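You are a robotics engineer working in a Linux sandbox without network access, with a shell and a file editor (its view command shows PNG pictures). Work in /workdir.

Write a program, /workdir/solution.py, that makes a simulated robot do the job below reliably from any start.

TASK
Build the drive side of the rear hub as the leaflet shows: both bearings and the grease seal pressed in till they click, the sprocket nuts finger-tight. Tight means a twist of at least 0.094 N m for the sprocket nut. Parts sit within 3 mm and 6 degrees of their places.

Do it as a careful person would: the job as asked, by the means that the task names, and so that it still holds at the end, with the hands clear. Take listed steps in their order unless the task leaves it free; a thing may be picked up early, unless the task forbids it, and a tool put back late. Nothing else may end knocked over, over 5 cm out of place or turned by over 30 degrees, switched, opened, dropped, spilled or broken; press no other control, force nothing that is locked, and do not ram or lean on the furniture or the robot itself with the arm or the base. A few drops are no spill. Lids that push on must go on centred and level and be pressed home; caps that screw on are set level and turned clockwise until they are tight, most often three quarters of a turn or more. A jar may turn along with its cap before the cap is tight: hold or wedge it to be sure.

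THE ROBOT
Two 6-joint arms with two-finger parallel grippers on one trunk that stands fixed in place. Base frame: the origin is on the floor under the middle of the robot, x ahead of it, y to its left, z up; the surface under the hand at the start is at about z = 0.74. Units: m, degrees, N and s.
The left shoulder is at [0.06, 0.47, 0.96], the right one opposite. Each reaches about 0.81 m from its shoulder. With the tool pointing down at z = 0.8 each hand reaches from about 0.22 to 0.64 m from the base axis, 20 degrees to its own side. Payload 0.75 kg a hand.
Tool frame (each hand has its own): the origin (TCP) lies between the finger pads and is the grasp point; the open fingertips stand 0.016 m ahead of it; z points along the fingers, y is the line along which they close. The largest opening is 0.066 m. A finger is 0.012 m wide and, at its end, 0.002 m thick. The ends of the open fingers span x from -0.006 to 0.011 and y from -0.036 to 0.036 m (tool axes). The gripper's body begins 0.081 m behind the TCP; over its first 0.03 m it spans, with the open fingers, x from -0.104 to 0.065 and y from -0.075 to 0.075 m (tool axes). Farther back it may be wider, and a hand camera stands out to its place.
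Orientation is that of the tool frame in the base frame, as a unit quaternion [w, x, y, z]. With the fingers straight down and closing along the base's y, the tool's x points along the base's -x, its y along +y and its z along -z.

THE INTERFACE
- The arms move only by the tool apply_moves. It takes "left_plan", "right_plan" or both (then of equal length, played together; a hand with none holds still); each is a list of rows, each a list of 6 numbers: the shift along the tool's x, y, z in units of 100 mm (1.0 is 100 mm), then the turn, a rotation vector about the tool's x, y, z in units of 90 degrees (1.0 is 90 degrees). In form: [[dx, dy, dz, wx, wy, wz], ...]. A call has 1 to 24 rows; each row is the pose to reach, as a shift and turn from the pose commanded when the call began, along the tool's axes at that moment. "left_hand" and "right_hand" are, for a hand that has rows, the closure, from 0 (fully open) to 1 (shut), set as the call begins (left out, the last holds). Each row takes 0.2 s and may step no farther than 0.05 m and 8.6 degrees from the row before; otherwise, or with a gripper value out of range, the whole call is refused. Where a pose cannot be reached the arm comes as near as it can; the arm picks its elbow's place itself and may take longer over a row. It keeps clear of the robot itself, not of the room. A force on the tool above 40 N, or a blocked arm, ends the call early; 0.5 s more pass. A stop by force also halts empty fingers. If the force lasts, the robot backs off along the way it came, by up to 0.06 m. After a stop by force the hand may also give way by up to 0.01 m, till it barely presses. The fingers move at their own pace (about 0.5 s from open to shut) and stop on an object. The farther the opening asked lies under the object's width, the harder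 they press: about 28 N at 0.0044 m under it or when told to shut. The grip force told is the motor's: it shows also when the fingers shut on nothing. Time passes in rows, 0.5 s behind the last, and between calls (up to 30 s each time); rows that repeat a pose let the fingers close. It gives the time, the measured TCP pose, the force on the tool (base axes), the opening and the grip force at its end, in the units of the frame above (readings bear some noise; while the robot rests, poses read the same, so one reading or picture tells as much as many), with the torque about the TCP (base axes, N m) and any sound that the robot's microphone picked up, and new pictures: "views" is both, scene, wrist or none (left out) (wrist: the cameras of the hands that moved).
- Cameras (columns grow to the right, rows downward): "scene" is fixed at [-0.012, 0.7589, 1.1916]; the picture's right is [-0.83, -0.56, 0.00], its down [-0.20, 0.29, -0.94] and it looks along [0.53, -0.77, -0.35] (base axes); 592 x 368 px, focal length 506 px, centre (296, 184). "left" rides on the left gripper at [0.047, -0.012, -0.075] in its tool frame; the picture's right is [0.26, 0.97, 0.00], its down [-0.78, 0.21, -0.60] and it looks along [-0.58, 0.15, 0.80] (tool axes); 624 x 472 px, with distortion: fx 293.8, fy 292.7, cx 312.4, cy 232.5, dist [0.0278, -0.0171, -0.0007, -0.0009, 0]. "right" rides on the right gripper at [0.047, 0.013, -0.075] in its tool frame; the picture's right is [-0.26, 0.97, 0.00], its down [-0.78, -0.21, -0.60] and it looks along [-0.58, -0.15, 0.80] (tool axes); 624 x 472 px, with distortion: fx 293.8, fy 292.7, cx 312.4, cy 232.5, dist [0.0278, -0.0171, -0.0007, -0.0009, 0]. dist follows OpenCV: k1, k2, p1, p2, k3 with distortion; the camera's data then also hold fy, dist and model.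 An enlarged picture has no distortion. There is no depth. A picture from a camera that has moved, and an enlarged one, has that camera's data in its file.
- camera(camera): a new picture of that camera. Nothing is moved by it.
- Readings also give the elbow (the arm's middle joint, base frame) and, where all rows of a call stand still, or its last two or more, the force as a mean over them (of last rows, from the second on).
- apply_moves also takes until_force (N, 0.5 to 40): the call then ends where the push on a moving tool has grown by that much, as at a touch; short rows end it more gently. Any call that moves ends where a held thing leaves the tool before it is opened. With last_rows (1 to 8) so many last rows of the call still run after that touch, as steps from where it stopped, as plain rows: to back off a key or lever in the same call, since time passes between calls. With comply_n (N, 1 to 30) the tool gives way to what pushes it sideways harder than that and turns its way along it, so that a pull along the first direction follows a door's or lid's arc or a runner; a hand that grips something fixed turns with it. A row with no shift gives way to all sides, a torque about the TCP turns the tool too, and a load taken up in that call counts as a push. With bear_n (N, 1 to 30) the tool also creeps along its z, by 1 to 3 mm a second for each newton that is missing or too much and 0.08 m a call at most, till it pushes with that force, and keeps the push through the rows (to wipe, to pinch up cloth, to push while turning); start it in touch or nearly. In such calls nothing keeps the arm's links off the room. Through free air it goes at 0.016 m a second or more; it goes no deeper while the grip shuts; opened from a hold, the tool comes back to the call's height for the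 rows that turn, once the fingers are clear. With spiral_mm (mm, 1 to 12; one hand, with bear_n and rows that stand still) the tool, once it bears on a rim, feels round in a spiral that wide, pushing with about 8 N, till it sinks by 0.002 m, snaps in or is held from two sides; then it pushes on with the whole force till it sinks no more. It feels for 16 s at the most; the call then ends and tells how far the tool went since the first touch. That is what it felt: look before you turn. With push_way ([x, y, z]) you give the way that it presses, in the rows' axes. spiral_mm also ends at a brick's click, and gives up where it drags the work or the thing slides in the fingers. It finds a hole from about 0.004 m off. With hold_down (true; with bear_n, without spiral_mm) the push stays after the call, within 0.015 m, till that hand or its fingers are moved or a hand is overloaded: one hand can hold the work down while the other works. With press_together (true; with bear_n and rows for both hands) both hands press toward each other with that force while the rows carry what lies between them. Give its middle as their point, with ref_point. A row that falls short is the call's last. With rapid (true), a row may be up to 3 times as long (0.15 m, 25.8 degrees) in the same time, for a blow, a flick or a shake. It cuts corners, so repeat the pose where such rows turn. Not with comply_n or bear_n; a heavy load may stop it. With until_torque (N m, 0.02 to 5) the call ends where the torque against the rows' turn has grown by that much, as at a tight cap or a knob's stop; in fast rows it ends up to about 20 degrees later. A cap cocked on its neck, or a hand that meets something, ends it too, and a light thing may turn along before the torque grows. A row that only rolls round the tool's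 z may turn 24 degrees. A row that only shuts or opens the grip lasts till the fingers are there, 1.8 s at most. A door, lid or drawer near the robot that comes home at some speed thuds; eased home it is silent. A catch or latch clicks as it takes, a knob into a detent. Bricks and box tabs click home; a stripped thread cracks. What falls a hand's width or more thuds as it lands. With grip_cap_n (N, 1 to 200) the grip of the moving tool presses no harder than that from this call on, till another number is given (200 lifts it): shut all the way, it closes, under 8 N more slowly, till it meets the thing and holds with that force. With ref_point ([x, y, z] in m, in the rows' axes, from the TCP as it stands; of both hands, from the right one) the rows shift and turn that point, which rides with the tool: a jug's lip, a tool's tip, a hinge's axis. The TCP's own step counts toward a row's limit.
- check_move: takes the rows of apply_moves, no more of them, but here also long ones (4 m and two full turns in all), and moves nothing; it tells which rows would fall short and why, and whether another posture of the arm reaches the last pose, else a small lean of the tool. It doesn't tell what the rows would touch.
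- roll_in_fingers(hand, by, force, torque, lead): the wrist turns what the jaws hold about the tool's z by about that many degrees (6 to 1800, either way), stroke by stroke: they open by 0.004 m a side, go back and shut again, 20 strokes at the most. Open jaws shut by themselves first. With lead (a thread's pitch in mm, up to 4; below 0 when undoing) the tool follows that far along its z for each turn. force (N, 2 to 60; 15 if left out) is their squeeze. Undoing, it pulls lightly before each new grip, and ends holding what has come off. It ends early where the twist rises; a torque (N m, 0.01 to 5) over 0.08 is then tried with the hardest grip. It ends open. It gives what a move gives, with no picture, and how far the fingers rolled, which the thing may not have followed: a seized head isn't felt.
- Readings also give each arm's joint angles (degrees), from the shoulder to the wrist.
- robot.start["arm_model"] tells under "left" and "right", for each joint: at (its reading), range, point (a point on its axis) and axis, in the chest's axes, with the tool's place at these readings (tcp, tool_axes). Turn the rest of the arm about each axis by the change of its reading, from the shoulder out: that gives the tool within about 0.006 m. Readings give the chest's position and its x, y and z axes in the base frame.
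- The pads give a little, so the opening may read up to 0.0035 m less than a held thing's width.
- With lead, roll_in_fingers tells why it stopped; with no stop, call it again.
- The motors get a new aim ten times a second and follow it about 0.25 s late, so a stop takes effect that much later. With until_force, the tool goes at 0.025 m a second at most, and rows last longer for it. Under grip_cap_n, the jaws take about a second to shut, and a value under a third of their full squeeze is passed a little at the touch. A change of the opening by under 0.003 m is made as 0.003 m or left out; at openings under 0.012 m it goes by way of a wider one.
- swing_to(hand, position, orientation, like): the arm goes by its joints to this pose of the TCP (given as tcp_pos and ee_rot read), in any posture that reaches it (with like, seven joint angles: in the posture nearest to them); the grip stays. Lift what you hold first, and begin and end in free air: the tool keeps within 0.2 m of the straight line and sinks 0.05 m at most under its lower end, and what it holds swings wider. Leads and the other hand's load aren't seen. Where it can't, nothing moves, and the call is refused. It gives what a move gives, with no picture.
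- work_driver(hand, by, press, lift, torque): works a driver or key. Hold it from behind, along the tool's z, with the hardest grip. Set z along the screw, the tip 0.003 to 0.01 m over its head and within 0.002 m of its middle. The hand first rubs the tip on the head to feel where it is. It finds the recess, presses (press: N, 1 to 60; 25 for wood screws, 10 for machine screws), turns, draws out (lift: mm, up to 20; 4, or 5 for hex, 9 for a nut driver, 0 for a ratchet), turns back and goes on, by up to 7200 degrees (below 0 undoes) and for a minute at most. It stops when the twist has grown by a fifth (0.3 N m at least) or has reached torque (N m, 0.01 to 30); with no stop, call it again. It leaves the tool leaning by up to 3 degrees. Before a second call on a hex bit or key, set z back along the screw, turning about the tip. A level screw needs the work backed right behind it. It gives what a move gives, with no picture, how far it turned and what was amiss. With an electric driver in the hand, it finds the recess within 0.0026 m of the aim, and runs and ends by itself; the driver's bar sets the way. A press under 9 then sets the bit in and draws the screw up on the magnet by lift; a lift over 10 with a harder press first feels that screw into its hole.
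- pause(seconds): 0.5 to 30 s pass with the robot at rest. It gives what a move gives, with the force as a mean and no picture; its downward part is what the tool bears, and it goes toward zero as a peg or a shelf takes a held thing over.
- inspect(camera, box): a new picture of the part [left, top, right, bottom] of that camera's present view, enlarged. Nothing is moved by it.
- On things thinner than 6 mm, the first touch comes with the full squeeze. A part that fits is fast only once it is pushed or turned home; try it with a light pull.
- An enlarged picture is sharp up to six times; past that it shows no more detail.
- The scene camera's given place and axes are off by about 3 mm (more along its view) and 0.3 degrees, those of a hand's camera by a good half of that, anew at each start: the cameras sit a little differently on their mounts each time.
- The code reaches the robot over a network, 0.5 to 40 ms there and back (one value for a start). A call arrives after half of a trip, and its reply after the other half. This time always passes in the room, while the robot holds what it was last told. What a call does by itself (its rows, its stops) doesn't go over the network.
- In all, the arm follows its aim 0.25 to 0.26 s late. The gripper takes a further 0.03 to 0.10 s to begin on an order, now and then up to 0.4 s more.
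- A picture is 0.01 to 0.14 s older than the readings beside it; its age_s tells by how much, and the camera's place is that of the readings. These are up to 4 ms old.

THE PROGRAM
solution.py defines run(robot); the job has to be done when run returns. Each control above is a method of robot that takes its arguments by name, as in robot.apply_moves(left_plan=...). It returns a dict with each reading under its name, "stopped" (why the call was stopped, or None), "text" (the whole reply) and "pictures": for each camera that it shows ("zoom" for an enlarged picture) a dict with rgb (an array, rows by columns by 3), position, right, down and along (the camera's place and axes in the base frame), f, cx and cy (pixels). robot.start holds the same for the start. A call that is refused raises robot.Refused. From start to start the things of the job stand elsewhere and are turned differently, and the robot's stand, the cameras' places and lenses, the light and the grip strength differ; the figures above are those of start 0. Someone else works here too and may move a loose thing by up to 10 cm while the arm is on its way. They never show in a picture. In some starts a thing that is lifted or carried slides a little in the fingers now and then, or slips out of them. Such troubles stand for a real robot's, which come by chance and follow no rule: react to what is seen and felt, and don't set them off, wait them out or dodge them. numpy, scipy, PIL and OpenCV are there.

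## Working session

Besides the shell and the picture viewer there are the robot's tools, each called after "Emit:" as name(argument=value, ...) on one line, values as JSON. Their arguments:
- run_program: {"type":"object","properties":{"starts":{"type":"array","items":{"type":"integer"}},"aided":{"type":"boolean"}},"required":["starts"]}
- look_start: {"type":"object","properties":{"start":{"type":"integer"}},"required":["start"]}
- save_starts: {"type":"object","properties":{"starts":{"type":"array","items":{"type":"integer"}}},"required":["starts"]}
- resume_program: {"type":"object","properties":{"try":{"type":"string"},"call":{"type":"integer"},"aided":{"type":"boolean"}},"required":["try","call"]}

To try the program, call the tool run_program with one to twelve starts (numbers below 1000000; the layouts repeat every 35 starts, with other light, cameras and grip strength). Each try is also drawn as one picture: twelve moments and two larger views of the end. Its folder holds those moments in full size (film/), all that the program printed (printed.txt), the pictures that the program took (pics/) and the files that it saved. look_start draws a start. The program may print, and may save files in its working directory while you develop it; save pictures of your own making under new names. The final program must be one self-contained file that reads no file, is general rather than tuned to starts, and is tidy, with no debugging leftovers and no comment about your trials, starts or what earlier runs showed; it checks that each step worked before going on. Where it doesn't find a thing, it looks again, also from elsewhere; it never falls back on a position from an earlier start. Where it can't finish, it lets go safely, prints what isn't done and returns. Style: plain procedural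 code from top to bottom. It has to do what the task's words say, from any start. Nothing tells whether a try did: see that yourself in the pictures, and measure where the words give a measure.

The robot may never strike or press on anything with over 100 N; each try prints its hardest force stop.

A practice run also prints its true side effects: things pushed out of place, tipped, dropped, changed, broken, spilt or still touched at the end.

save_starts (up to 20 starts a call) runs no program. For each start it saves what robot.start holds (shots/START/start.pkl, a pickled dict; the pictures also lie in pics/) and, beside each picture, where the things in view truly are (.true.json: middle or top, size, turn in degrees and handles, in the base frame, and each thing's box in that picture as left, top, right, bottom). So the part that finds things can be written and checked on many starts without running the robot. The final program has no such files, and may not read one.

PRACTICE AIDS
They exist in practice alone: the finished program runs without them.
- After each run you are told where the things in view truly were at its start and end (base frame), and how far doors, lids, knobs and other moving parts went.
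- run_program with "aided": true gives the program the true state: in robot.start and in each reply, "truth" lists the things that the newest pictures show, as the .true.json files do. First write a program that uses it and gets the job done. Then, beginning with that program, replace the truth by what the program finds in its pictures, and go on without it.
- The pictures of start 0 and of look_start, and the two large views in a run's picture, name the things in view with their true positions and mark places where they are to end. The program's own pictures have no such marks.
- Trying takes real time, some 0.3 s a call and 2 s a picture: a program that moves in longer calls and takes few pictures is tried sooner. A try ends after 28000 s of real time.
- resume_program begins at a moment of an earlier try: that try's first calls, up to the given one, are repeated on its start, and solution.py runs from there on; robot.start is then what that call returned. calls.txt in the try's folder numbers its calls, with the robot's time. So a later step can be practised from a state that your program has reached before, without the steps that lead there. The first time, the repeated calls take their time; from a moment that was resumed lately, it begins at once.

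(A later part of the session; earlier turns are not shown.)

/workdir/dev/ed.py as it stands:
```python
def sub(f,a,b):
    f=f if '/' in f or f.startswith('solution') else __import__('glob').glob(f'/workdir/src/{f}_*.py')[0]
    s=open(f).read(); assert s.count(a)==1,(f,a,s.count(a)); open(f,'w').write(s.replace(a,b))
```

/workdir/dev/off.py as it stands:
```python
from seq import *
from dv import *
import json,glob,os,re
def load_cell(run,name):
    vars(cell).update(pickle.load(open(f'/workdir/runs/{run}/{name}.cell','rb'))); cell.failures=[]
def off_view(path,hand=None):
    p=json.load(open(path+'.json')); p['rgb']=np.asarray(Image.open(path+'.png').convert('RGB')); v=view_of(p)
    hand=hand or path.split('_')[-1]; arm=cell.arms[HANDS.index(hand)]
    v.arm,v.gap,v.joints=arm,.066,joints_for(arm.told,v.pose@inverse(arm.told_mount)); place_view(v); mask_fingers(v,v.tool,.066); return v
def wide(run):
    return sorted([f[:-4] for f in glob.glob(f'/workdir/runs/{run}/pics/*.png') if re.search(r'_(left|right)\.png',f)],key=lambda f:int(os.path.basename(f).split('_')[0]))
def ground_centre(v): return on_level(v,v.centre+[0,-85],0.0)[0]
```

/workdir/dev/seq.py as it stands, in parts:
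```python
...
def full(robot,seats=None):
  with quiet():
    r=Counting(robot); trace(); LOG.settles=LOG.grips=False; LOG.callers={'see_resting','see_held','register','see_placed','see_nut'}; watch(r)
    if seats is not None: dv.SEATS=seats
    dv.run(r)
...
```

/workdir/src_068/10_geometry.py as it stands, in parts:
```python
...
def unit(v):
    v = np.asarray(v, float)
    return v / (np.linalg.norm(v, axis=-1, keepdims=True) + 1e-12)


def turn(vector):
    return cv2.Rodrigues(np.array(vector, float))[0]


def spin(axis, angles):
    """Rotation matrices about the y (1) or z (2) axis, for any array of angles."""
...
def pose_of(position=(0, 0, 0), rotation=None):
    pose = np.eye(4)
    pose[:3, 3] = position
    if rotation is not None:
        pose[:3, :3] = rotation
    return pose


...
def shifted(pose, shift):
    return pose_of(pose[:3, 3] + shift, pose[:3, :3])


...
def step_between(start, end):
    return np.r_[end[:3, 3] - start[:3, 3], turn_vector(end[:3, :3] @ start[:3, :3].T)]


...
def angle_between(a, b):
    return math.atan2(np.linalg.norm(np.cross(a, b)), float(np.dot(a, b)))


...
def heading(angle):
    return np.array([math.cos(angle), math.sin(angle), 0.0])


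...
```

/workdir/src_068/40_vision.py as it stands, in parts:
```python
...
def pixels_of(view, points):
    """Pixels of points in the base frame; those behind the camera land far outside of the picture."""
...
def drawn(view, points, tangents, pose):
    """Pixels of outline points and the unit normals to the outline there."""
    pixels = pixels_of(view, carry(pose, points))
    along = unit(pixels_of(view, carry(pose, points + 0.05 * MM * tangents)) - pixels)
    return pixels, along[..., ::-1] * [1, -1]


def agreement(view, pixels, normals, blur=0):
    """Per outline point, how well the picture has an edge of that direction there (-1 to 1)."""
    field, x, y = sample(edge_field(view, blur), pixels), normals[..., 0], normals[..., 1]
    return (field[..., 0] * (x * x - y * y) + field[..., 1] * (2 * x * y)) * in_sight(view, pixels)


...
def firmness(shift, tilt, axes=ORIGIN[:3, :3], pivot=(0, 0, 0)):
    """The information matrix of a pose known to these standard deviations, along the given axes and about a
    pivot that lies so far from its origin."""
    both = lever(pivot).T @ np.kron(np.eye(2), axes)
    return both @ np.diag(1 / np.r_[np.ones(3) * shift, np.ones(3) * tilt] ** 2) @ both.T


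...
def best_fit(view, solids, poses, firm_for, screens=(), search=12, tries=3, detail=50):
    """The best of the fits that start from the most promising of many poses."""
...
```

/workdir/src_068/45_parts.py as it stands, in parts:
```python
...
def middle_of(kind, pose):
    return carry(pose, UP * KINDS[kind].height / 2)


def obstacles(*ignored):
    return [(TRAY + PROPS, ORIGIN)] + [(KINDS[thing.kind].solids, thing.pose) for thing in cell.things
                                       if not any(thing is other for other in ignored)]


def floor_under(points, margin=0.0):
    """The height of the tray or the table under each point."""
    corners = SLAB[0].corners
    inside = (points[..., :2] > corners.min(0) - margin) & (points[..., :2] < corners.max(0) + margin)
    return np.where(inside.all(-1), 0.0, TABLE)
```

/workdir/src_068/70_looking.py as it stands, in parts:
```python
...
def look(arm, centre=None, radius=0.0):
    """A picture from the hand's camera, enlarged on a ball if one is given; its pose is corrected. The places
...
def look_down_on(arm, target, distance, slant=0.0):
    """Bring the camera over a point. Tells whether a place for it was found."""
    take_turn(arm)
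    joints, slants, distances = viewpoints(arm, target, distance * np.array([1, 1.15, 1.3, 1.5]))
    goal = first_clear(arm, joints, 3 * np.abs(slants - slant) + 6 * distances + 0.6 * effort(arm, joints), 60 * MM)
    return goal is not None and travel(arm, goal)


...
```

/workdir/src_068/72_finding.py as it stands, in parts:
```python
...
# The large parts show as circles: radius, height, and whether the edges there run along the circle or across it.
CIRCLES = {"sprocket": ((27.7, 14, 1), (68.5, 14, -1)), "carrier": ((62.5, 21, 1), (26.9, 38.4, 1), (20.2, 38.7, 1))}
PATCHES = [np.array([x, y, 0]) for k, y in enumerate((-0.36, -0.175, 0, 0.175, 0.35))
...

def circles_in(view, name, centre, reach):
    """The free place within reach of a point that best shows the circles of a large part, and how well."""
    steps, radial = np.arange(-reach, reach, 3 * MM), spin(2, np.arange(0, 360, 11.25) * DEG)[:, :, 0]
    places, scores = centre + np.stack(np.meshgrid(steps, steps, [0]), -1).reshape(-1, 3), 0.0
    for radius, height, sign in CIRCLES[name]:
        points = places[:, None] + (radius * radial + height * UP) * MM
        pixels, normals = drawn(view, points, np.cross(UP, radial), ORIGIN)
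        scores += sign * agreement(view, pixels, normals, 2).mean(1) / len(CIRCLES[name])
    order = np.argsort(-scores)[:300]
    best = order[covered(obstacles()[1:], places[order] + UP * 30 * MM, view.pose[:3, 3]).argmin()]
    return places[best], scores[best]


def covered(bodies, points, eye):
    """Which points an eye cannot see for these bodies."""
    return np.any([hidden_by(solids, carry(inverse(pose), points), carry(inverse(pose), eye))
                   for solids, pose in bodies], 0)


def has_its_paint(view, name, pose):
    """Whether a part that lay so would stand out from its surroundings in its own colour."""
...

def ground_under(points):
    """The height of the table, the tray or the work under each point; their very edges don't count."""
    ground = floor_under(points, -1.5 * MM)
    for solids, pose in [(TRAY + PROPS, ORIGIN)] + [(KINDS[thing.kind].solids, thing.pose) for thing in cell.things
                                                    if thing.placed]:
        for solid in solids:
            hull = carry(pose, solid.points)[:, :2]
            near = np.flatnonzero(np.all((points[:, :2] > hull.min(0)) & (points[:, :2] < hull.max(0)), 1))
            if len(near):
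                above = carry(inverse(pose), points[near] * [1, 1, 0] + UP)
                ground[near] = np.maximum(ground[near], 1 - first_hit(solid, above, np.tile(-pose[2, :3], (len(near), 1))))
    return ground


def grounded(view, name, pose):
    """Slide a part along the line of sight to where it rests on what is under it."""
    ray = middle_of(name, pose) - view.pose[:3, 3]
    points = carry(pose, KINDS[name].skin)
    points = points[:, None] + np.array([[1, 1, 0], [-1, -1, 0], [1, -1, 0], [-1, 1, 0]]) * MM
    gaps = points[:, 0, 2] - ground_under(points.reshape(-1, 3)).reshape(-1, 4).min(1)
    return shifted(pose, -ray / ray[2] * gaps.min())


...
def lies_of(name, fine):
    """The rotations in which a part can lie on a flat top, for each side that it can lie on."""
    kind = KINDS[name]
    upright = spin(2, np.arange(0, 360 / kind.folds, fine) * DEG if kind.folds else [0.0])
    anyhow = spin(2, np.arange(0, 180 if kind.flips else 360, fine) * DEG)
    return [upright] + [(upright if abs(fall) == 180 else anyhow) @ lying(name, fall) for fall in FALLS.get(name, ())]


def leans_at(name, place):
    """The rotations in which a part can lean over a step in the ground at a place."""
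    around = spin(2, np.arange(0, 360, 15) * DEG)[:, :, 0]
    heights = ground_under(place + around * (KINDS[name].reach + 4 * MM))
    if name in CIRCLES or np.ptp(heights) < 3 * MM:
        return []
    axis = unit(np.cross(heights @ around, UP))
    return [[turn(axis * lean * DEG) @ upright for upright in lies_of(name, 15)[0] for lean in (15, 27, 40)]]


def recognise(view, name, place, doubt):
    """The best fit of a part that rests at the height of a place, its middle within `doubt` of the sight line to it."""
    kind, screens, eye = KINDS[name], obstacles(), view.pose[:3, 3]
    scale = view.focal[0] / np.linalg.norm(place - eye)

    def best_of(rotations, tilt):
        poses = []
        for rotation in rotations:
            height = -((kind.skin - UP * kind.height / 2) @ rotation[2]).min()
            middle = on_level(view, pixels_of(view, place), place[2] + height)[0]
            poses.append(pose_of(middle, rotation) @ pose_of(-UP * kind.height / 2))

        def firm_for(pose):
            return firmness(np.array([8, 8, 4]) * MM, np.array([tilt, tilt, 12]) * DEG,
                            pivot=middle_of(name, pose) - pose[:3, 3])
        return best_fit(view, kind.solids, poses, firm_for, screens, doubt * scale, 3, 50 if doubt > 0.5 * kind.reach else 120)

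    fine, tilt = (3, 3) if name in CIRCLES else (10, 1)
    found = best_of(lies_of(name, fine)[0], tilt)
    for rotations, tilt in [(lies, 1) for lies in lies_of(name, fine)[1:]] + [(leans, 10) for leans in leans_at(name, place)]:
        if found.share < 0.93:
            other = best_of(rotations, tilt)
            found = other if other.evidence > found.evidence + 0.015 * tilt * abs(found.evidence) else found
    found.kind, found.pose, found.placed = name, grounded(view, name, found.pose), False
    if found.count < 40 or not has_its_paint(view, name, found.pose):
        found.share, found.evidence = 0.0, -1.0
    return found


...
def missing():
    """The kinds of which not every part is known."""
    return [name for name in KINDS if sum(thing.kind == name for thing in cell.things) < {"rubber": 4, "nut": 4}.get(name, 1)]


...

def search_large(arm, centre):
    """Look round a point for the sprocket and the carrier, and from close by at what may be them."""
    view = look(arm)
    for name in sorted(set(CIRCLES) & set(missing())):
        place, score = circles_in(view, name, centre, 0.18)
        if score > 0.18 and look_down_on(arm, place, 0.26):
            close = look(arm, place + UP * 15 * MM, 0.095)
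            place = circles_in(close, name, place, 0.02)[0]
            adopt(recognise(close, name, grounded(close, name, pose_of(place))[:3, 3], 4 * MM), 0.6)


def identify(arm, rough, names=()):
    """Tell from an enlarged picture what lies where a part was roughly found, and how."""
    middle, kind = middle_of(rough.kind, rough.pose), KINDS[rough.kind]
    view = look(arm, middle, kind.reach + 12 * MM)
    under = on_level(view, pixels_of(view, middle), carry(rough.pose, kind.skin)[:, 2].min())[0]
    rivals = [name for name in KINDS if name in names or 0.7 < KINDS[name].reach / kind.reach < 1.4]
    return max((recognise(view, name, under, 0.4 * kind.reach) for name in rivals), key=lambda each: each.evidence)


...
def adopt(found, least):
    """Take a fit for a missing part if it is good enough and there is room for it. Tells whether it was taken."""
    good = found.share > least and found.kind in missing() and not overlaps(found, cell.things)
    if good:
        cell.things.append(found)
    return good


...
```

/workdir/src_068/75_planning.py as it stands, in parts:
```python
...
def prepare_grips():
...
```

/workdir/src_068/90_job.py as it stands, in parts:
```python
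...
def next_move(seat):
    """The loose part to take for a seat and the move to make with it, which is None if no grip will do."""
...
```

View /workdir/pics/m.png

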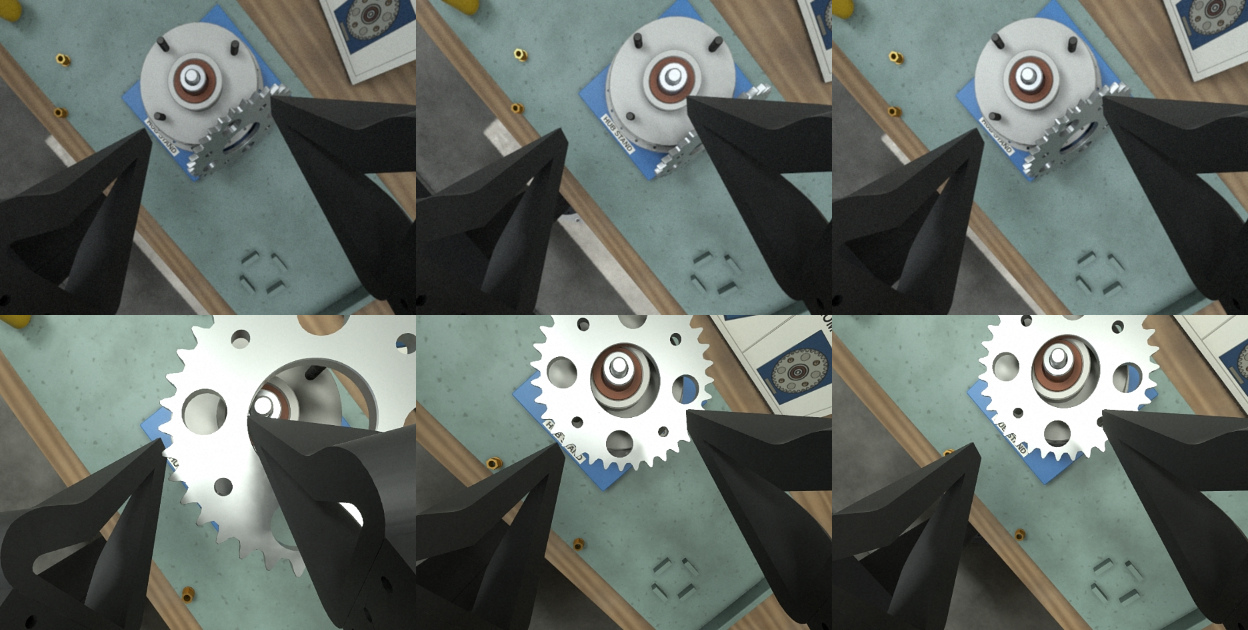

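```bash
cd /workdir/dev; export OMP_NUM_THREADS=1; python3 - <<'E'
from ed import sub
import re
s=open('/workdir/src/72_finding.py').read()
a=s.index('def circles_in'); b=s.index('def covered')
s=s[:a]+'''def resting_poses(name, centre, reach):
    """The poses in which a large, flat part would come to rest with its middle over places round a point."""
    kind, step = KINDS[name], 3 * MM
    count, rim = round(reach / step), math.ceil(kind.reach / step) + 1
    steps = np.arange(-count - rim, count + rim + 1) * step
    grid = centre * [1, 1, 0] + np.stack(np.meshgrid(steps, steps, [0], indexing="ij"), -1)[:, :, 0]
    ground = cv2.dilate(ground_under(grid.reshape(-1, 3), obstacles()).reshape(grid.shape[:2]), np.ones((2, 2)))
    underside = kind.skin[kind.skin[:, 2] < kind.spots[0, 2] - 1.5 * MM] - UP * kind.height / 2
    underside = underside[np.unique(np.round(underside / (7 * MM)), axis=0, return_index=True)[1]]
    leans = np.array([turn(heading(azimuth) * tilt * DEG) for tilt in (0, 5, 10, *range(17, 82, 7))
                      for azimuth in np.linspace(0, 2 * math.pi, min(1 + tilt, 30), endpoint=False)])
    heights = np.full((len(leans), 2 * count + 1, 2 * count + 1), -1.0)
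    for height, lean in zip(heights, leans):
        points = underside @ lean.T
        for (i, j), z in zip(np.round(points[:, :2] / step).astype(int) + rim, points[:, 2]):
            np.maximum(height, ground[i:i + len(height), j:j + len(height)] - z, out=height)
    poses = np.tile(np.eye(4), (heights[0].size, 1, 1))
    poses[:, :3, :3] = leans[heights.argmin(0).ravel()]
    poses[:, :3, 3] = (grid[rim:-rim, rim:-rim] + heights.min(0)[..., None] * UP).reshape(-1, 3)
    return poses @ pose_of(-UP * kind.height / 2)


def circles_in(view, name, poses):
    """For poses of a large part, how well a picture shows its circles so."""
    radial, axes, scores = spin(2, np.arange(0, 360, 11.25) * DEG)[:, :, 0], np.swapaxes(poses[:, :3, :3], 1, 2), 0.0
    for radius, height, sign in CIRCLES[name]:
        points = (radius * radial + height * UP) * MM @ axes + poses[:, None, :3, 3]
        pixels, normals = drawn(view, points, np.cross(UP, radial) @ axes, ORIGIN)
        scores += sign * agreement(view, pixels, normals, 2).mean(1) / len(CIRCLES[name])
    return scores


'''+s[b:]
s=s.replace('(27.7, 14, 1), (68.5, 14, -1)','(27.7, 5, 1), (68.5, 5, -1)')
open('/workdir/src/72_finding.py','w').write(s)
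sub('72','''def ground_under(points):
    """The height of the table, the tray or the work under each point; their very edges don't count."""
    ground = floor_under(points, -1.5 * MM)
    for solids, pose in [(TRAY + PROPS, ORIGIN)] + [(KINDS[thing.kind].solids, thing.pose) for thing in cell.things
                                                    if thing.placed]:
''','''def ground_under(points, bodies=None):
    """The height of the table, the tray or the work (or else of these bodies) under each point; the tray's very edges
    don't count."""
    ground = floor_under(points, -1.5 * MM)
    for solids, pose in bodies or obstacles(*[thing for thing in cell.things if not thing.placed]):
''')
E
cat > t_large.py <<'E'
from off import *
import time
prepare_grips()
for run,c,ns in (('068_start40','s12',('661_right','663_right','667_right','720_right','732_right','669_right')),('068_start52','s12',('847_right','849_right','855_right','918_left','922_left'))):
    load_cell(run,c); ims=[]
    for n in ns:
        v=off_view(f'/workdir/runs/{run}/pics/{n}'); t=time.time(); P=resting_poses('sprocket',ground_centre(v),.18); t1=time.time()-t; sc=circles_in(v,'sprocket',P)
        o=np.argsort(-sc)[:3]; print(n,round(t1,1),[(r1(middle_of('sprocket',P[k])),round(angle_between(P[k][:3,2],UP)/DEG),round(sc[k],2)) for k in o])
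E
python3 t_large.py
```

```text
661_right 0.7 [([-72.7, -2.8, 69.5], 73, 0.2), ([-72.7, 0.2, 69.5], 73, 0.2), ([2.3, -74.8, 67.6], 66, 0.19)]
663_right 0.6 [([-0.5, -4.1, 112.3], 0, 0.19), ([-3.5, -1.1, 112.3], 0, 0.15), ([-0.5, 1.9, 112.3], 0, 0.15)]
667_right 0.6 [([-73.6, -3.4, 69.5], 73, 0.15), ([1.4, -63.4, 85.4], 66, 0.14), ([-73.6, -6.4, 69.5], 73, 0.14)]
720_right 0.7 [([15.6, 15.5, 118.1], 31, 0.16), ([-62.4, -35.5, 69.9], 73, 0.15), ([-5.4, -5.5, 110.7], 17, 0.15)]
732_right 0.6 [([-0.2, -73.5, 67.6], 66, 0.22), ([2.8, -73.5, 67.6], 66, 0.19), ([-3.2, -73.5, 68.1], 73, 0.17)]
669_right 0.7 [([79.6, -0.0, 67.8], 66, 0.17), ([79.6, -3.0, 67.2], 66, 0.16), ([250.6, -54.0, -6.1], 0, 0.15)]
847_right 0.7 [([-0.8, -10.0, 111.3], 5, 0.38), ([-0.8, -7.0, 112.1], 5, 0.33), ([2.2, -10.0, 110.6], 5, 0.3)]
849_right 0.7 [([0.6, -11.0, 110.7], 5, 0.33), ([0.6, -8.0, 111.8], 10, 0.32), ([-2.4, -11.0, 111.4], 5, 0.3)]
855_right 0.6 [([-1.3, -9.3, 111.4], 5, 0.28), ([-1.3, -3.3, 112.6], 0, 0.2), ([-4.3, -9.3, 110.5], 10, 0.2)]
918_left 0.7 [([136.3, -91.1, 3.0], 0, 0.19), ([136.3, -88.1, 3.0], 0, 0.19), ([1.3, -10.1, 110.7], 5, 0.18)]
922_left 0.7 [([1.0, -8.2, 111.7], 5, 0.35), ([1.0, -11.2, 110.7], 5, 0.25), ([4.0, -8.2, 111.7], 5, 0.2)]
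```

```bash
cd /workdir/dev; export OMP_NUM_THREADS=1; python3 - <<'E'
from ed import sub
s=open('/workdir/src/72_finding.py').read()
a=s.index('def search_large'); b=s.index('def identify')
s=s[:a]+'''def fit_large(view, name, pose):
    """The best fit of a large part near a pose, turned anyhow about its axis."""
    middle = middle_of(name, pose)
    tilt = 3 if pose[2, 2] > 0.995 else 8

    def firm_for(start):
        return firmness(4 * MM, np.array([tilt, tilt, 12]) * DEG, start[:3, :3], middle - pose[:3, 3])
    found = best_fit(view, KINDS[name].solids, [pose @ pose_of(rotation=yaw) for yaw in lies_of(name, 3)[0]], firm_for,
                     obstacles(), 4 * MM * view.focal[0] / np.linalg.norm(middle - view.pose[:3, 3]), 3, 120)
    found.kind, found.pose, found.placed = name, grounded(view, name, found.pose, 6 * MM), False
    return found


def search_large(arm, centre):
    """Look round a point for the sprocket and the carrier, and from close by at what may be them."""
    view = look(arm)
    for name in sorted(set(CIRCLES) & set(missing())):
        poses, hopes = resting_poses(name, centre, 0.18), []
        scores = circles_in(view, name, poses)
        while len(hopes) < 4 and scores.max() > 0.14 and not any(hope.share > 0.8 for hope in hopes):
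            best = poses[scores.argmax()]
            hopes.append(fit_large(view, name, best))
            scores[np.linalg.norm(poses[:, :3, 3] - best[:3, 3], axis=1) < 15 * MM] = 0
        hope = max(hopes, key=lambda each: each.evidence, default=None)
        if hope and hope.share > 0.5 and look_down_on(arm, middle_of(name, hope.pose), 0.26):
            adopt(fit_large(look(arm, middle_of(name, hope.pose), 0.095), name, hope.pose), 0.6)


'''+s[b:]
open('/workdir/src/72_finding.py','w').write(s)
sub('72','''def grounded(view, name, pose):
    """Slide a part along the line of sight to where it rests on what is under it."""''','''def grounded(view, name, pose, most=1.0):
    """Slide a part along the line of sight, by no more than `most`, to where it rests on what is under it."""''')
sub('72','''    return shifted(pose, -ray / ray[2] * gaps.min())''','''    gap = gaps[gaps > -most].min(initial=most)
    return shifted(pose, -ray / ray[2] * gap) if gap < most else pose''')
sub('72','''    if name in CIRCLES or np.ptp(heights) < 3 * MM:''','''    if np.ptp(heights) < 3 * MM:''')
sub('72','''    fine, tilt = (3, 3) if name in CIRCLES else (10, 1)
    found = best_of(lies_of(name, fine)[0], tilt)
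    for rotations, tilt in [(lies, 1) for lies in lies_of(name, fine)[1:]] + [(leans, 10) for leans in leans_at(name, place)]:''','''    found = best_of(lies_of(name, 10)[0], 1)
    for rotations, tilt in [(lies, 1) for lies in lies_of(name, 10)[1:]] + [(leans, 10) for leans in leans_at(name, place)]:''')
sub('72','''    rivals = [name for name in KINDS if name in names or 0.7 < KINDS[name].reach / kind.reach < 1.4]''','''    rivals = [name for name in KINDS if name in names or 0.7 < KINDS[name].reach / kind.reach < 1.4 and name not in CIRCLES]''')
E
cat > t_large.py <<'E'
from off import *
import time,sys
prepare_grips()
def hopes_in(v,name):
    poses, hopes = resting_poses(name, ground_centre(v), 0.18), []
    scores = circles_in(v, name, poses)
    while len(hopes) < 4 and scores.max() > 0.14 and not any(hope.share > 0.8 for hope in hopes):
        best = poses[scores.argmax()]; h=fit_large(v, name, best); h.sc=scores.max()
        hopes.append(h)
        scores[np.linalg.norm(poses[:, :3, 3] - best[:3, 3], axis=1) < 15 * MM] = 0
    return sorted(hopes,key=lambda h:-h.evidence)
def show(name,H): return [(np.round(middle_of(name,h.pose)/MM).astype(int).tolist(),round(angle_between(h.pose[:3,2],UP)/DEG),round(h.sc,2),round(h.share,2),round(h.evidence,2)) for h in H[:2]]
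if __name__=='__main__':
  for run,c,ns in (('068_start40','s12',('661_right','663_right','667_right','720_right','732_right','669_right')),('068_start52','s12',('847_right','855_right','918_left','922_left'))):
    load_cell(run,c); ims=[]
    for n in ns:
        v=off_view(f'/workdir/runs/{run}/pics/{n}'); t=time.time(); H=hopes_in(v,'sprocket'); print(n,round(time.time()-t,1),show('sprocket',H))
E
python3 t_large.py; python3 -c "
from off import *
print({k:round(K.reach/MM) for k,K in KINDS.items()})"
```

```text
661_right 2.3 [([2, -74, 68], 68, 0.19, 0.58, 0.24), ([-73, -5, 70], 73, 0.2, 0.71, 0.05)]
663_right 1.5 [([-71, -2, 69], 71, 0.14, 0.28, -0.42), ([-1, -4, 114], 2, 0.19, 0.19, -0.77)]
667_right 1.3 [([-75, -4, 70], 75, 0.15, 0.78, 0.0)]
720_right 1.9 [([-58, -36, 72], 75, 0.15, 0.23, -0.6), ([11, 10, 123], 33, 0.16, 0.11, -0.96)]
732_right 1.4 [([1, -74, 68], 68, 0.22, 0.8, 0.83)]
669_right 1.8 [([77, 5, 69], 72, 0.17, 0.23, -0.52), ([-14, 22, 116], 33, 0.14, 0.09, -0.74)]
847_right 1.3 [([0, -8, 112], 0, 0.38, 0.94, 1.11)]
855_right 1.4 [([-1, -9, 111], 0, 0.28, 0.94, 1.04)]
918_left 1.5 [([1, -9, 112], 0, 0.18, 0.92, 0.8), ([128, -92, 3], 2, 0.19, 0.17, -0.16)]
922_left 1.2 [([0, -9, 112], 0, 0.35, 0.91, 0.8)]
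{'hub': 143, 'tube': 25, 'hub bearing': 19, 'rubber': 39, 'O-ring': 26, 'sleeve': 14, 'carrier': 66, 'carrier bearing': 21, 'seal': 20, 'collar': 16, 'sprocket': 72, 'nut': 10, 'driver': 37}
```

```bash
cd /workdir/dev; export OMP_NUM_THREADS=1; python3 - <<'E'
from ed import sub
sub('72',' < 1.4 and name not in CIRCLES]',' < 1.4]')
sub('72','not any(hope.share > 0.8 for hope in hopes)','not any(hope.evidence > 0.4 for hope in hopes)')
sub('72','if hope and hope.share > 0.5 and look','if hope and hope.evidence > 0.05 and look')
E
sed -i 's/hope.share > 0.8/hope.evidence > 0.4/' t_large.py
cat > t_large2.py <<'E'
from t_large import *
for run in sorted(glob.glob('/workdir/runs/068_start*')):
    run=os.path.basename(run); load_cell(run,'stock'); known={t.kind:t for t in cell.things}; cell.things=[cell.hub]; out=[]
    W=[(w,off_view(w)) for w in wide(run)[:14]]
    for w,v in [(w,v) for w,v in W if np.linalg.norm(ground_centre(v)-[-.03,-.23,0])<.02][:1]:
        for name in ('carrier','sprocket'):
            H=hopes_in(v,name); 
            if not H: out.append(f'{name} none'); continue
            h=H[0]; d=step_between(known[name].pose,h.pose); out.append(f'{name} n{len(H)} sc {h.sc:.2f} sh {h.share:.2f} ev {h.evidence:.2f} d {r1(d[:3])} {r1(d[3:],DEG)}')
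    print(run[-2:],' | '.join(out),flush=True)
E
python3 t_large2.py
```

```text
37 carrier n1 sc 0.72 sh 0.95 ev 1.36 d [-0.2, 2.7, -0.1] [0.2, 0.2, 0.1] | sprocket n1 sc 0.30 sh 0.96 ev 1.00 d [-0.2, 1.5, 0.3] [0.1, 0.4, 0.1]
38 carrier n3 sc 0.20 sh 0.96 ev 1.08 d [1.8, 1.1, -0.0] [-0.2, -0.1, 0.3] | sprocket n1 sc 0.36 sh 0.97 ev 1.04 d [0.7, 0.0, 0.0] [-0.0, 0.4, 0.0]
40 carrier n1 sc 0.46 sh 0.94 ev 1.10 d [-1.2, -2.0, 0.5] [0.0, 0.6, -0.0] | sprocket n1 sc 0.41 sh 0.94 ev 1.08 d [-1.5, -2.5, 0.2] [-0.1, 0.4, -0.0]
41 carrier n4 sc 0.50 sh 0.50 ev 0.00 d [-63.0, 41.0, 47.3] [-59.6, 22.8, 38.4] | sprocket n1 sc 0.46 sh 0.95 ev 1.28 d [-1.6, 1.5, 0.0] [0.3, 0.1, 0.1]
42 carrier n1 sc 0.63 sh 0.95 ev 1.24 d [-0.9, -1.7, 0.2] [-0.5, 0.1, -0.0] | sprocket n1 sc 0.33 sh 0.97 ev 1.03 d [-1.3, -2.3, 0.4] [-0.3, 0.4, 0.0]
44 carrier n1 sc 0.72 sh 0.94 ev 1.24 d [0.3, 0.3, -0.1] [0.0, -0.5, 0.0] | sprocket n1 sc 0.31 sh 0.97 ev 1.01 d [-1.4, -0.5, 0.3] [0.1, 0.5, -0.0]
45 carrier n1 sc 0.65 sh 0.96 ev 1.27 d [1.7, 1.6, 0.3] [0.4, -0.1, 0.1] | sprocket n1 sc 0.38 sh 0.96 ev 0.95 d [0.4, 0.8, -0.1] [0.2, -0.0, -179.9]
46 carrier n1 sc 0.51 sh 0.95 ev 1.11 d [-1.1, 0.5, 0.3] [-0.2, 0.5, -90.0] | sprocket n1 sc 0.45 sh 0.95 ev 1.10 d [-2.1, -0.2, 0.1] [0.1, 0.2, -0.1]
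48 carrier n1 sc 0.72 sh 0.97 ev 1.36 d [-0.4, -0.1, -0.1] [-0.1, -0.3, -0.0] | sprocket n1 sc 0.37 sh 0.96 ev 1.07 d [-1.1, -0.1, 0.2] [-0.2, 0.1, 0.0]
52 carrier n1 sc 0.63 sh 0.97 ev 1.41 d [-0.7, 1.9, -0.0] [0.6, 0.0, 89.9] | sprocket n1 sc 0.37 sh 0.95 ev 0.92 d [-1.6, 0.8, 0.3] [-0.3, 0.6, -0.0]
53 carrier n1 sc 0.66 sh 0.95 ev 1.30 d [-0.1, 1.6, 0.1] [0.2, 0.0, -90.0] | sprocket n1 sc 0.42 sh 0.95 ev 1.10 d [-0.9, 1.5, 0.0] [0.2, 0.1, -0.0]
54 carrier n1 sc 0.58 sh 0.95 ev 1.27 d [1.3, 1.9, 0.1] [0.2, 0.1, -0.1] | sprocket n1 sc 0.30 sh 0.96 ev 1.01 d [0.4, 1.2, 0.3] [0.0, 0.4, -0.1]
```

```bash
cd /workdir/dev; export OMP_NUM_THREADS=1; python3 - <<'E'
from ed import sub
sub('72','''    """The poses in which a large, flat part would come to rest with its middle over places round a point."""''','''    """The poses in which a large, flat part would come to rest with its middle over places round a point: on the bare
    tray, and on whatever is known to be there."""''')
sub('72','''    poses = np.tile(np.eye(4), (heights[0].size, 1, 1))
    poses[:, :3, :3] = leans[heights.argmin(0).ravel()]
    poses[:, :3, 3] = (grid[rim:-rim, rim:-rim] + heights.min(0)[..., None] * UP).reshape(-1, 3)
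    return poses @ pose_of(-UP * kind.height / 2)
''','''    flat, propped = np.tile(np.eye(4), (2, heights[0].size, 1, 1))
    flat[:, :3, 3] = grid[rim:-rim, rim:-rim].reshape(-1, 3)
    propped[:, :3, :3] = leans[heights.argmin(0).ravel()]
    propped[:, :3, 3] = flat[:, :3, 3] + heights.min(0).reshape(-1, 1) * UP
    return np.vstack([flat, propped @ pose_of(-UP * kind.height / 2)])
''')
E
python3 t_large2.py | cut -c1-85; python3 t_large.py | cut -c1-70; grep -h "^carrier\|carrier \[" ../runs/068_start41/log.txt | head -1 | cut -c1-100
```

```text
37 carrier n1 sc 0.72 sh 0.95 ev 1.36 d [-0.2, 2.7, -0.1] [0.2, 0.2, 0.1] | sprocket 
38 carrier n4 sc 0.20 sh 0.96 ev 1.08 d [1.8, 1.1, -0.0] [-0.2, -0.1, 0.3] | sprocket
40 carrier n1 sc 0.46 sh 0.94 ev 1.10 d [-1.2, -2.0, 0.5] [0.0, 0.6, -0.0] | sprocket
41 carrier n4 sc 0.50 sh 0.50 ev 0.00 d [-63.0, 41.0, 47.3] [-59.6, 22.8, 38.4] | spr
42 carrier n1 sc 0.63 sh 0.95 ev 1.24 d [-0.9, -1.7, 0.2] [-0.5, 0.1, -0.0] | sprocke
44 carrier n1 sc 0.72 sh 0.94 ev 1.24 d [0.3, 0.3, -0.1] [0.0, -0.5, 0.0] | sprocket 
45 carrier n1 sc 0.65 sh 0.96 ev 1.27 d [1.7, 1.6, 0.3] [0.4, -0.1, 0.1] | sprocket n
46 carrier n1 sc 0.51 sh 0.95 ev 1.11 d [-1.1, 0.5, 0.3] [-0.2, 0.5, -90.0] | sprocke
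48 carrier n1 sc 0.72 sh 0.97 ev 1.36 d [-0.4, -0.1, -0.1] [-0.1, -0.3, -0.0] | sproc
52 carrier n1 sc 0.63 sh 0.97 ev 1.41 d [-0.7, 1.9, -0.0] [0.6, 0.0, 89.9] | sprocket
53 carrier n1 sc 0.66 sh 0.95 ev 1.30 d [-0.1, 1.6, 0.1] [0.2, 0.0, -90.0] | sprocket
54 carrier n1 sc 0.58 sh 0.95 ev 1.27 d [1.3, 1.9, 0.1] [0.2, 0.1, -0.1] | sprocket n
661_right 2.3 [([2, -74, 68], 68, 0.19, 0.58, 0.24), ([-73, -5, 70], 7
663_right 2.2 [([-1, -4, 114], 2, 0.19, 0.19, -0.77), ([15, 11, 3], 0,
667_right 2.1 [([16, 26, 3], 0, 0.32, 0.0, -1.0), ([4, 30, 3], 0, 0.27
720_right 2.2 [([-58, -36, 72], 75, 0.15, 0.23, -0.6), ([11, 10, 123],
732_right 1.6 [([1, -74, 68], 68, 0.22, 0.8, 0.83)]
669_right 2.3 [([77, 5, 69], 72, 0.17, 0.23, -0.52), ([254, -56, -3], 
847_right 1.8 [([0, -8, 112], 0, 0.38, 0.94, 1.11)]
855_right 1.7 [([-1, -9, 111], 0, 0.28, 0.94, 1.04)]
918_left 2.3 [([1, -9, 112], 0, 0.18, 0.92, 0.8), ([120, -70, 4], 1, 0
922_left 1.8 [([0, -9, 112], 0, 0.35, 0.91, 0.8), ([-24, -54, 3], 0, 0
sprocket [-107, -271, 13] t0 0.92 | carrier [62, -168, 20] t0 0.95 | carrier bearing [34, -340, 6] t
```

```bash
cd /workdir/dev; export OMP_NUM_THREADS=1; python3 - <<'E'
from t_large import *
ims=[]
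for run in ('068_start38','068_start41'):
    load_cell(run,'stock'); known={t.kind:t for t in cell.things}; cell.things=[cell.hub]
    W=[(w,off_view(w)) for w in wide(run)[:14]]
    w,v=[(w,v) for w,v in W if np.linalg.norm(ground_centre(v)-[-.03,-.23,0])<.02][0]
    H=hopes_in(v,'carrier'); print([(r1(middle_of('carrier',h.pose)),round(h.sc,2),round(h.share,2)) for h in H], circles_in(v,'carrier',known['carrier'].pose[None]), r1(known['carrier'].pose[:3,3]))
    ims.append(v.rgb)
Image.fromarray(np.hstack(ims)).save('/workdir/pics/m.png')
E
```

```text
[([49.9, -164.4, 20.2], 0.2, 0.96), ([44.8, -167.6, 17.0], 0.48, 0.57), ([-104.8, -269.4, 11.3], 0.22, 0.52), ([-100.8, -267.9, 33.1], 0.28, 0.36)] [0.4604] [48.1, -165.6, 0.2]
[([-1.2, -109.2, 56.7], 0.5, 0.5), ([-12.7, -111.4, 57.4], 0.44, 0.51), ([-32.3, -108.1, 54.2], 0.44, 0.46), ([-40.2, -107.5, 59.7], 0.44, 0.44)] [0.2915] [62.0, -167.9, 0.2]
```

View /workdir/pics/m.png

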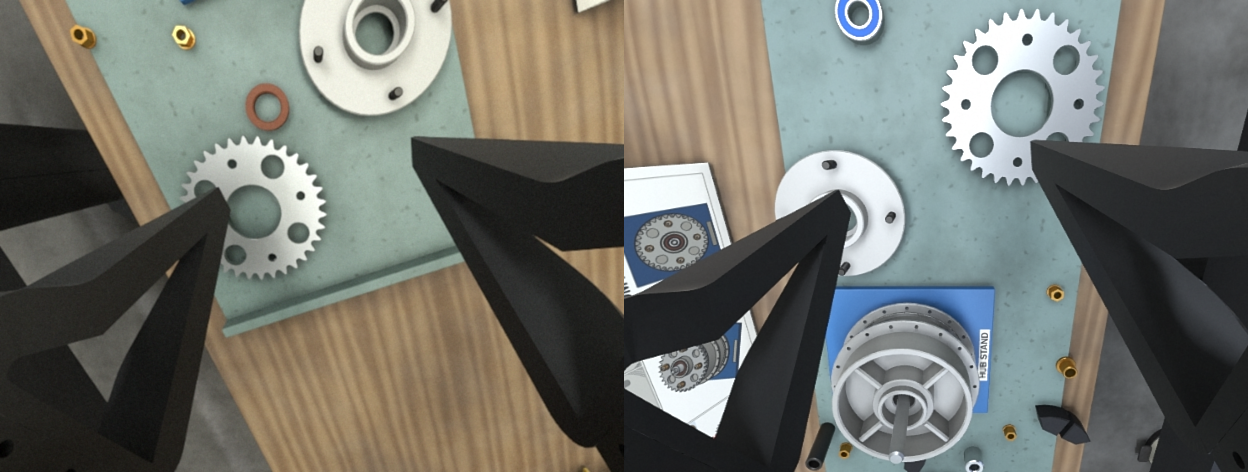

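```bash
cd /workdir/dev; export OMP_NUM_THREADS=1; python3 - <<'E'
from ed import sub
s=open('/workdir/src/72_finding.py').read()
a=s.index('def search_large'); b=s.index('def identify')
s=s[:a]+'''def find_large(view, name, centre, reach, guesses=()):
    """The best fit of a large part within reach of a point, tried where its circles show best."""
    poses, fits = resting_poses(name, centre, reach), [fit_large(view, name, pose) for pose in guesses]
    scores = circles_in(view, name, poses)
    while not fits or len(fits) < 4 and scores.max() > 0.12 and not any(found.share > 0.85 and found.evidence > 0.4
                                                                        for found in fits):
        best = poses[scores.argmax()]
        fits.append(fit_large(view, name, best))
        scores[np.linalg.norm(poses[:, :3, 3] - best[:3, 3], axis=1) < 12 * MM] = 0
    return max(fits, key=lambda found: found.evidence)


def search_large(arm, centre):
    """Look round a point for the sprocket and the carrier, and from close by at what may be them."""
    view = look(arm)
    for name in sorted(set(CIRCLES) & set(missing())):
        rough = find_large(view, name, centre, 0.18)
        middle = middle_of(name, rough.pose)
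        if rough.evidence > 0.05 and look_down_on(arm, middle, 0.26):
            adopt(find_large(look(arm, middle, 0.095), name, middle, 0.02, [rough.pose]), 0.6)


'''+s[b:]
open('/workdir/src/72_finding.py','w').write(s)
sub('72','''    """For poses of a large part, how well a picture shows its circles so."""''','''    """For poses of a large part, how well a picture shows its circles so. Seen edge on they tell little."""''')
sub('72','''    return scores


''','''    return scores * np.abs((poses[:, :3, 2] * unit(poses[:, :3, 3] - view.pose[:3, 3])).sum(1)) ** 0.6


''')
s=open('t_large.py').read()
a=s.index('def hopes_in'); b=s.index('def show')
open('t_large.py','w').write(s[:a]+'''def hopes_in(v,name):
    h=find_large(v,name,ground_centre(v),.18); h.sc=0; return [h]
'''+s[b:])
E
python3 t_large2.py | cut -c1-200 | sed 's/n1 sc 0.00//g'; python3 t_large.py | cut -c1-70
```

```text
37 carrier  sh 0.95 ev 1.36 d [-0.2, 2.7, -0.1] [0.2, 0.2, 0.1] | sprocket  sh 0.96 ev 1.00 d [-0.2, 1.5, 0.3] [0.1, 0.4, 0.1]
38 carrier  sh 0.96 ev 1.08 d [1.8, 1.1, 0.0] [-0.2, -0.1, 0.3] | sprocket  sh 0.97 ev 1.04 d [0.7, 0.0, 0.0] [-0.0, 0.4, 0.0]
40 carrier  sh 0.94 ev 1.10 d [-1.2, -2.0, 0.5] [0.0, 0.6, -0.0] | sprocket  sh 0.94 ev 1.08 d [-1.5, -2.5, 0.2] [-0.1, 0.4, -0.0]
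41 carrier  sh 0.96 ev 0.59 d [-1.1, 0.9, 0.1] [0.4, 0.3, -0.1] | sprocket  sh 0.95 ev 1.28 d [-1.6, 1.5, 0.0] [0.3, 0.1, 0.1]
42 carrier  sh 0.95 ev 1.24 d [-0.9, -1.7, 0.2] [-0.5, 0.1, -0.0] | sprocket  sh 0.97 ev 1.03 d [-1.3, -2.3, 0.4] [-0.3, 0.4, 0.0]
44 carrier  sh 0.94 ev 1.24 d [0.3, 0.3, -0.1] [0.0, -0.5, 0.0] | sprocket  sh 0.97 ev 1.01 d [-1.4, -0.5, 0.3] [0.1, 0.5, -0.0]
45 carrier  sh 0.96 ev 1.27 d [1.7, 1.6, 0.3] [0.4, -0.1, 0.1] | sprocket  sh 0.96 ev 0.94 d [0.5, 0.9, 0.1] [0.1, 0.4, 0.0]
46 carrier  sh 0.95 ev 1.11 d [-1.1, 0.5, 0.3] [-0.2, 0.5, -90.0] | sprocket  sh 0.95 ev 1.10 d [-2.1, -0.2, 0.1] [0.1, 0.2, -0.1]
48 carrier  sh 0.97 ev 1.36 d [-0.4, -0.1, -0.1] [-0.1, -0.3, -0.0] | sprocket  sh 0.96 ev 1.07 d [-1.1, -0.1, 0.2] [-0.2, 0.1, 0.0]
52 carrier  sh 0.97 ev 1.41 d [-0.7, 1.9, -0.0] [0.6, 0.0, 89.9] | sprocket  sh 0.95 ev 0.92 d [-1.6, 0.8, 0.3] [-0.3, 0.6, -0.0]
53 carrier  sh 0.95 ev 1.30 d [-0.1, 1.6, 0.1] [0.2, 0.0, -90.0] | sprocket  sh 0.95 ev 1.10 d [-0.9, 1.5, 0.0] [0.2, 0.1, -0.0]
54 carrier  sh 0.95 ev 1.27 d [1.3, 1.9, 0.1] [0.2, 0.1, -0.1] | sprocket  sh 0.96 ev 1.01 d [0.4, 1.2, 0.3] [0.0, 0.4, -0.1]
661_right 2.0 [([2, 25, 3], 0, 0, 0.0, -1.0)]
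663_right 2.0 [([15, 11, 3], 0, 0, 0.0, -1.0)]
667_right 2.0 [([16, 26, 3], 0, 0, 0.0, -1.0)]
720_right 2.0 [([-67, -59, 3], 0, 0, 0.04, -0.67)]
732_right 1.8 [([1, -74, 68], 68, 0, 0.8, 0.83)]
669_right 1.9 [([254, -56, -3], 2, 0, 0.19, -0.82)]
847_right 1.7 [([0, -8, 112], 0, 0, 0.94, 1.11)]
855_right 1.4 [([-1, -9, 111], 0, 0, 0.94, 1.04)]
918_left 1.8 [([120, -70, 4], 1, 0, 0.24, -0.11)]
922_left 1.6 [([0, -9, 112], 0, 0, 0.91, 0.8)]
```

```bash
cd /workdir/dev; export OMP_NUM_THREADS=1; python3 - <<'E'
from ed import sub
sub('72','''    return np.vstack([flat, propped @ pose_of(-UP * kind.height / 2)])''','''    return np.vstack([flat[propped[:, 2, 3] < kind.height / 2 + 25 * MM], propped @ pose_of(-UP * kind.height / 2)])''')
# ghosts, parts on edge
sub('72','''    if found.count < 40 or not has_its_paint(view, name, found.pose):
''','''    twins = [pixels_of(view, middle_of(name, thing.pose)) for thing in cell.things + [found] if thing.kind == name]
    ghost = any(np.linalg.norm(twin - twins[-1]) < 0.5 * kind.reach * scale for twin in twins[:-1])
    if found.count < 40 or ghost or not has_its_paint(view, name, found.pose):
''')
sub('72','''FALLS = {"tube": (90,), "collar": (90,), "sleeve": (106, 180), "nut": (90, 180), "rubber": (-90, -180)}''','''FALLS = {"tube": (90,), "collar": (90,), "hub bearing": (90,), "carrier bearing": (90,), "seal": (90,),
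         "sleeve": (106, 180), "nut": (90, 180), "rubber": (-90, -180)}''')
E
python3 t_large.py | cut -c1-70; python3 - <<'E'
from off import *
prepare_grips()
load_cell('068_start40','s12')
v=off_view('/workdir/runs/068_start40/pics/732_right'); f=find_large(v,'sprocket',ground_centre(v),.18); cell.things.append(f)
import time; t=time.time()
th,mv=next_move(SEATS[12]); print(time.time()-t)
def desc(th,mv):
    side,number,here,there=mv; K=KINDS[th.kind]; b=here.cost[side,:,number].argmin(); T=th.pose@K.turns[b]@K.grips[number]
    print(HANDS[side],r1(T[:3,3]),'tilt',round(angle_between(T[:3,2],-UP)/DEG),'bank',round(T[2,1],2),'cost',here.cost[side,b,number],there.cost[side,:,number].min(),'to',r1(there.pose[:3,3]))
desc(th,mv) if mv else print('none')
load_cell('068_start52','s12')
v=off_view('/workdir/runs/068_start52/pics/847_right'); f=find_large(v,'sprocket',ground_centre(v),.18); cell.things.append(f)
th,mv=next_move(SEATS[12]); desc(th,mv) if mv else print('none')
E
```

```text
661_right 1.3 [([2, -9, 110], 5, 0, 0.17, -0.97)]
663_right 1.3 [([-1, -4, 114], 2, 0, 0.19, -0.77)]
667_right 1.4 [([-1, -4, 111], 1, 0, 0.16, -0.81)]
720_right 1.3 [([-7, -13, 114], 11, 0, 0.14, -0.97)]
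732_right 1.6 [([1, -74, 68], 68, 0, 0.8, 0.83)]
669_right 1.7 [([254, -56, -3], 2, 0, 0.19, -0.82)]
847_right 1.5 [([0, -8, 112], 0, 0, 0.94, 1.11)]
855_right 1.4 [([-1, -9, 111], 0, 0, 0.94, 1.04)]
918_left 1.8 [([1, -9, 112], 0, 0, 0.92, 0.8)]
922_left 1.4 [([0, -9, 112], 0, 0, 0.91, 0.8)]
1.4779555797576904
right [-41.3, -94.0, 46.0] tilt 45 bank -0.62 cost 12.02041208331778 4.828763066905076 to [0.3, 0.4, 90.8]
left [-50.2, -16.3, 122.1] tilt 57 bank 0.01 cost 19.7061561440252 4.588324856599739 to [-0.2, -0.5, 91.2]
```

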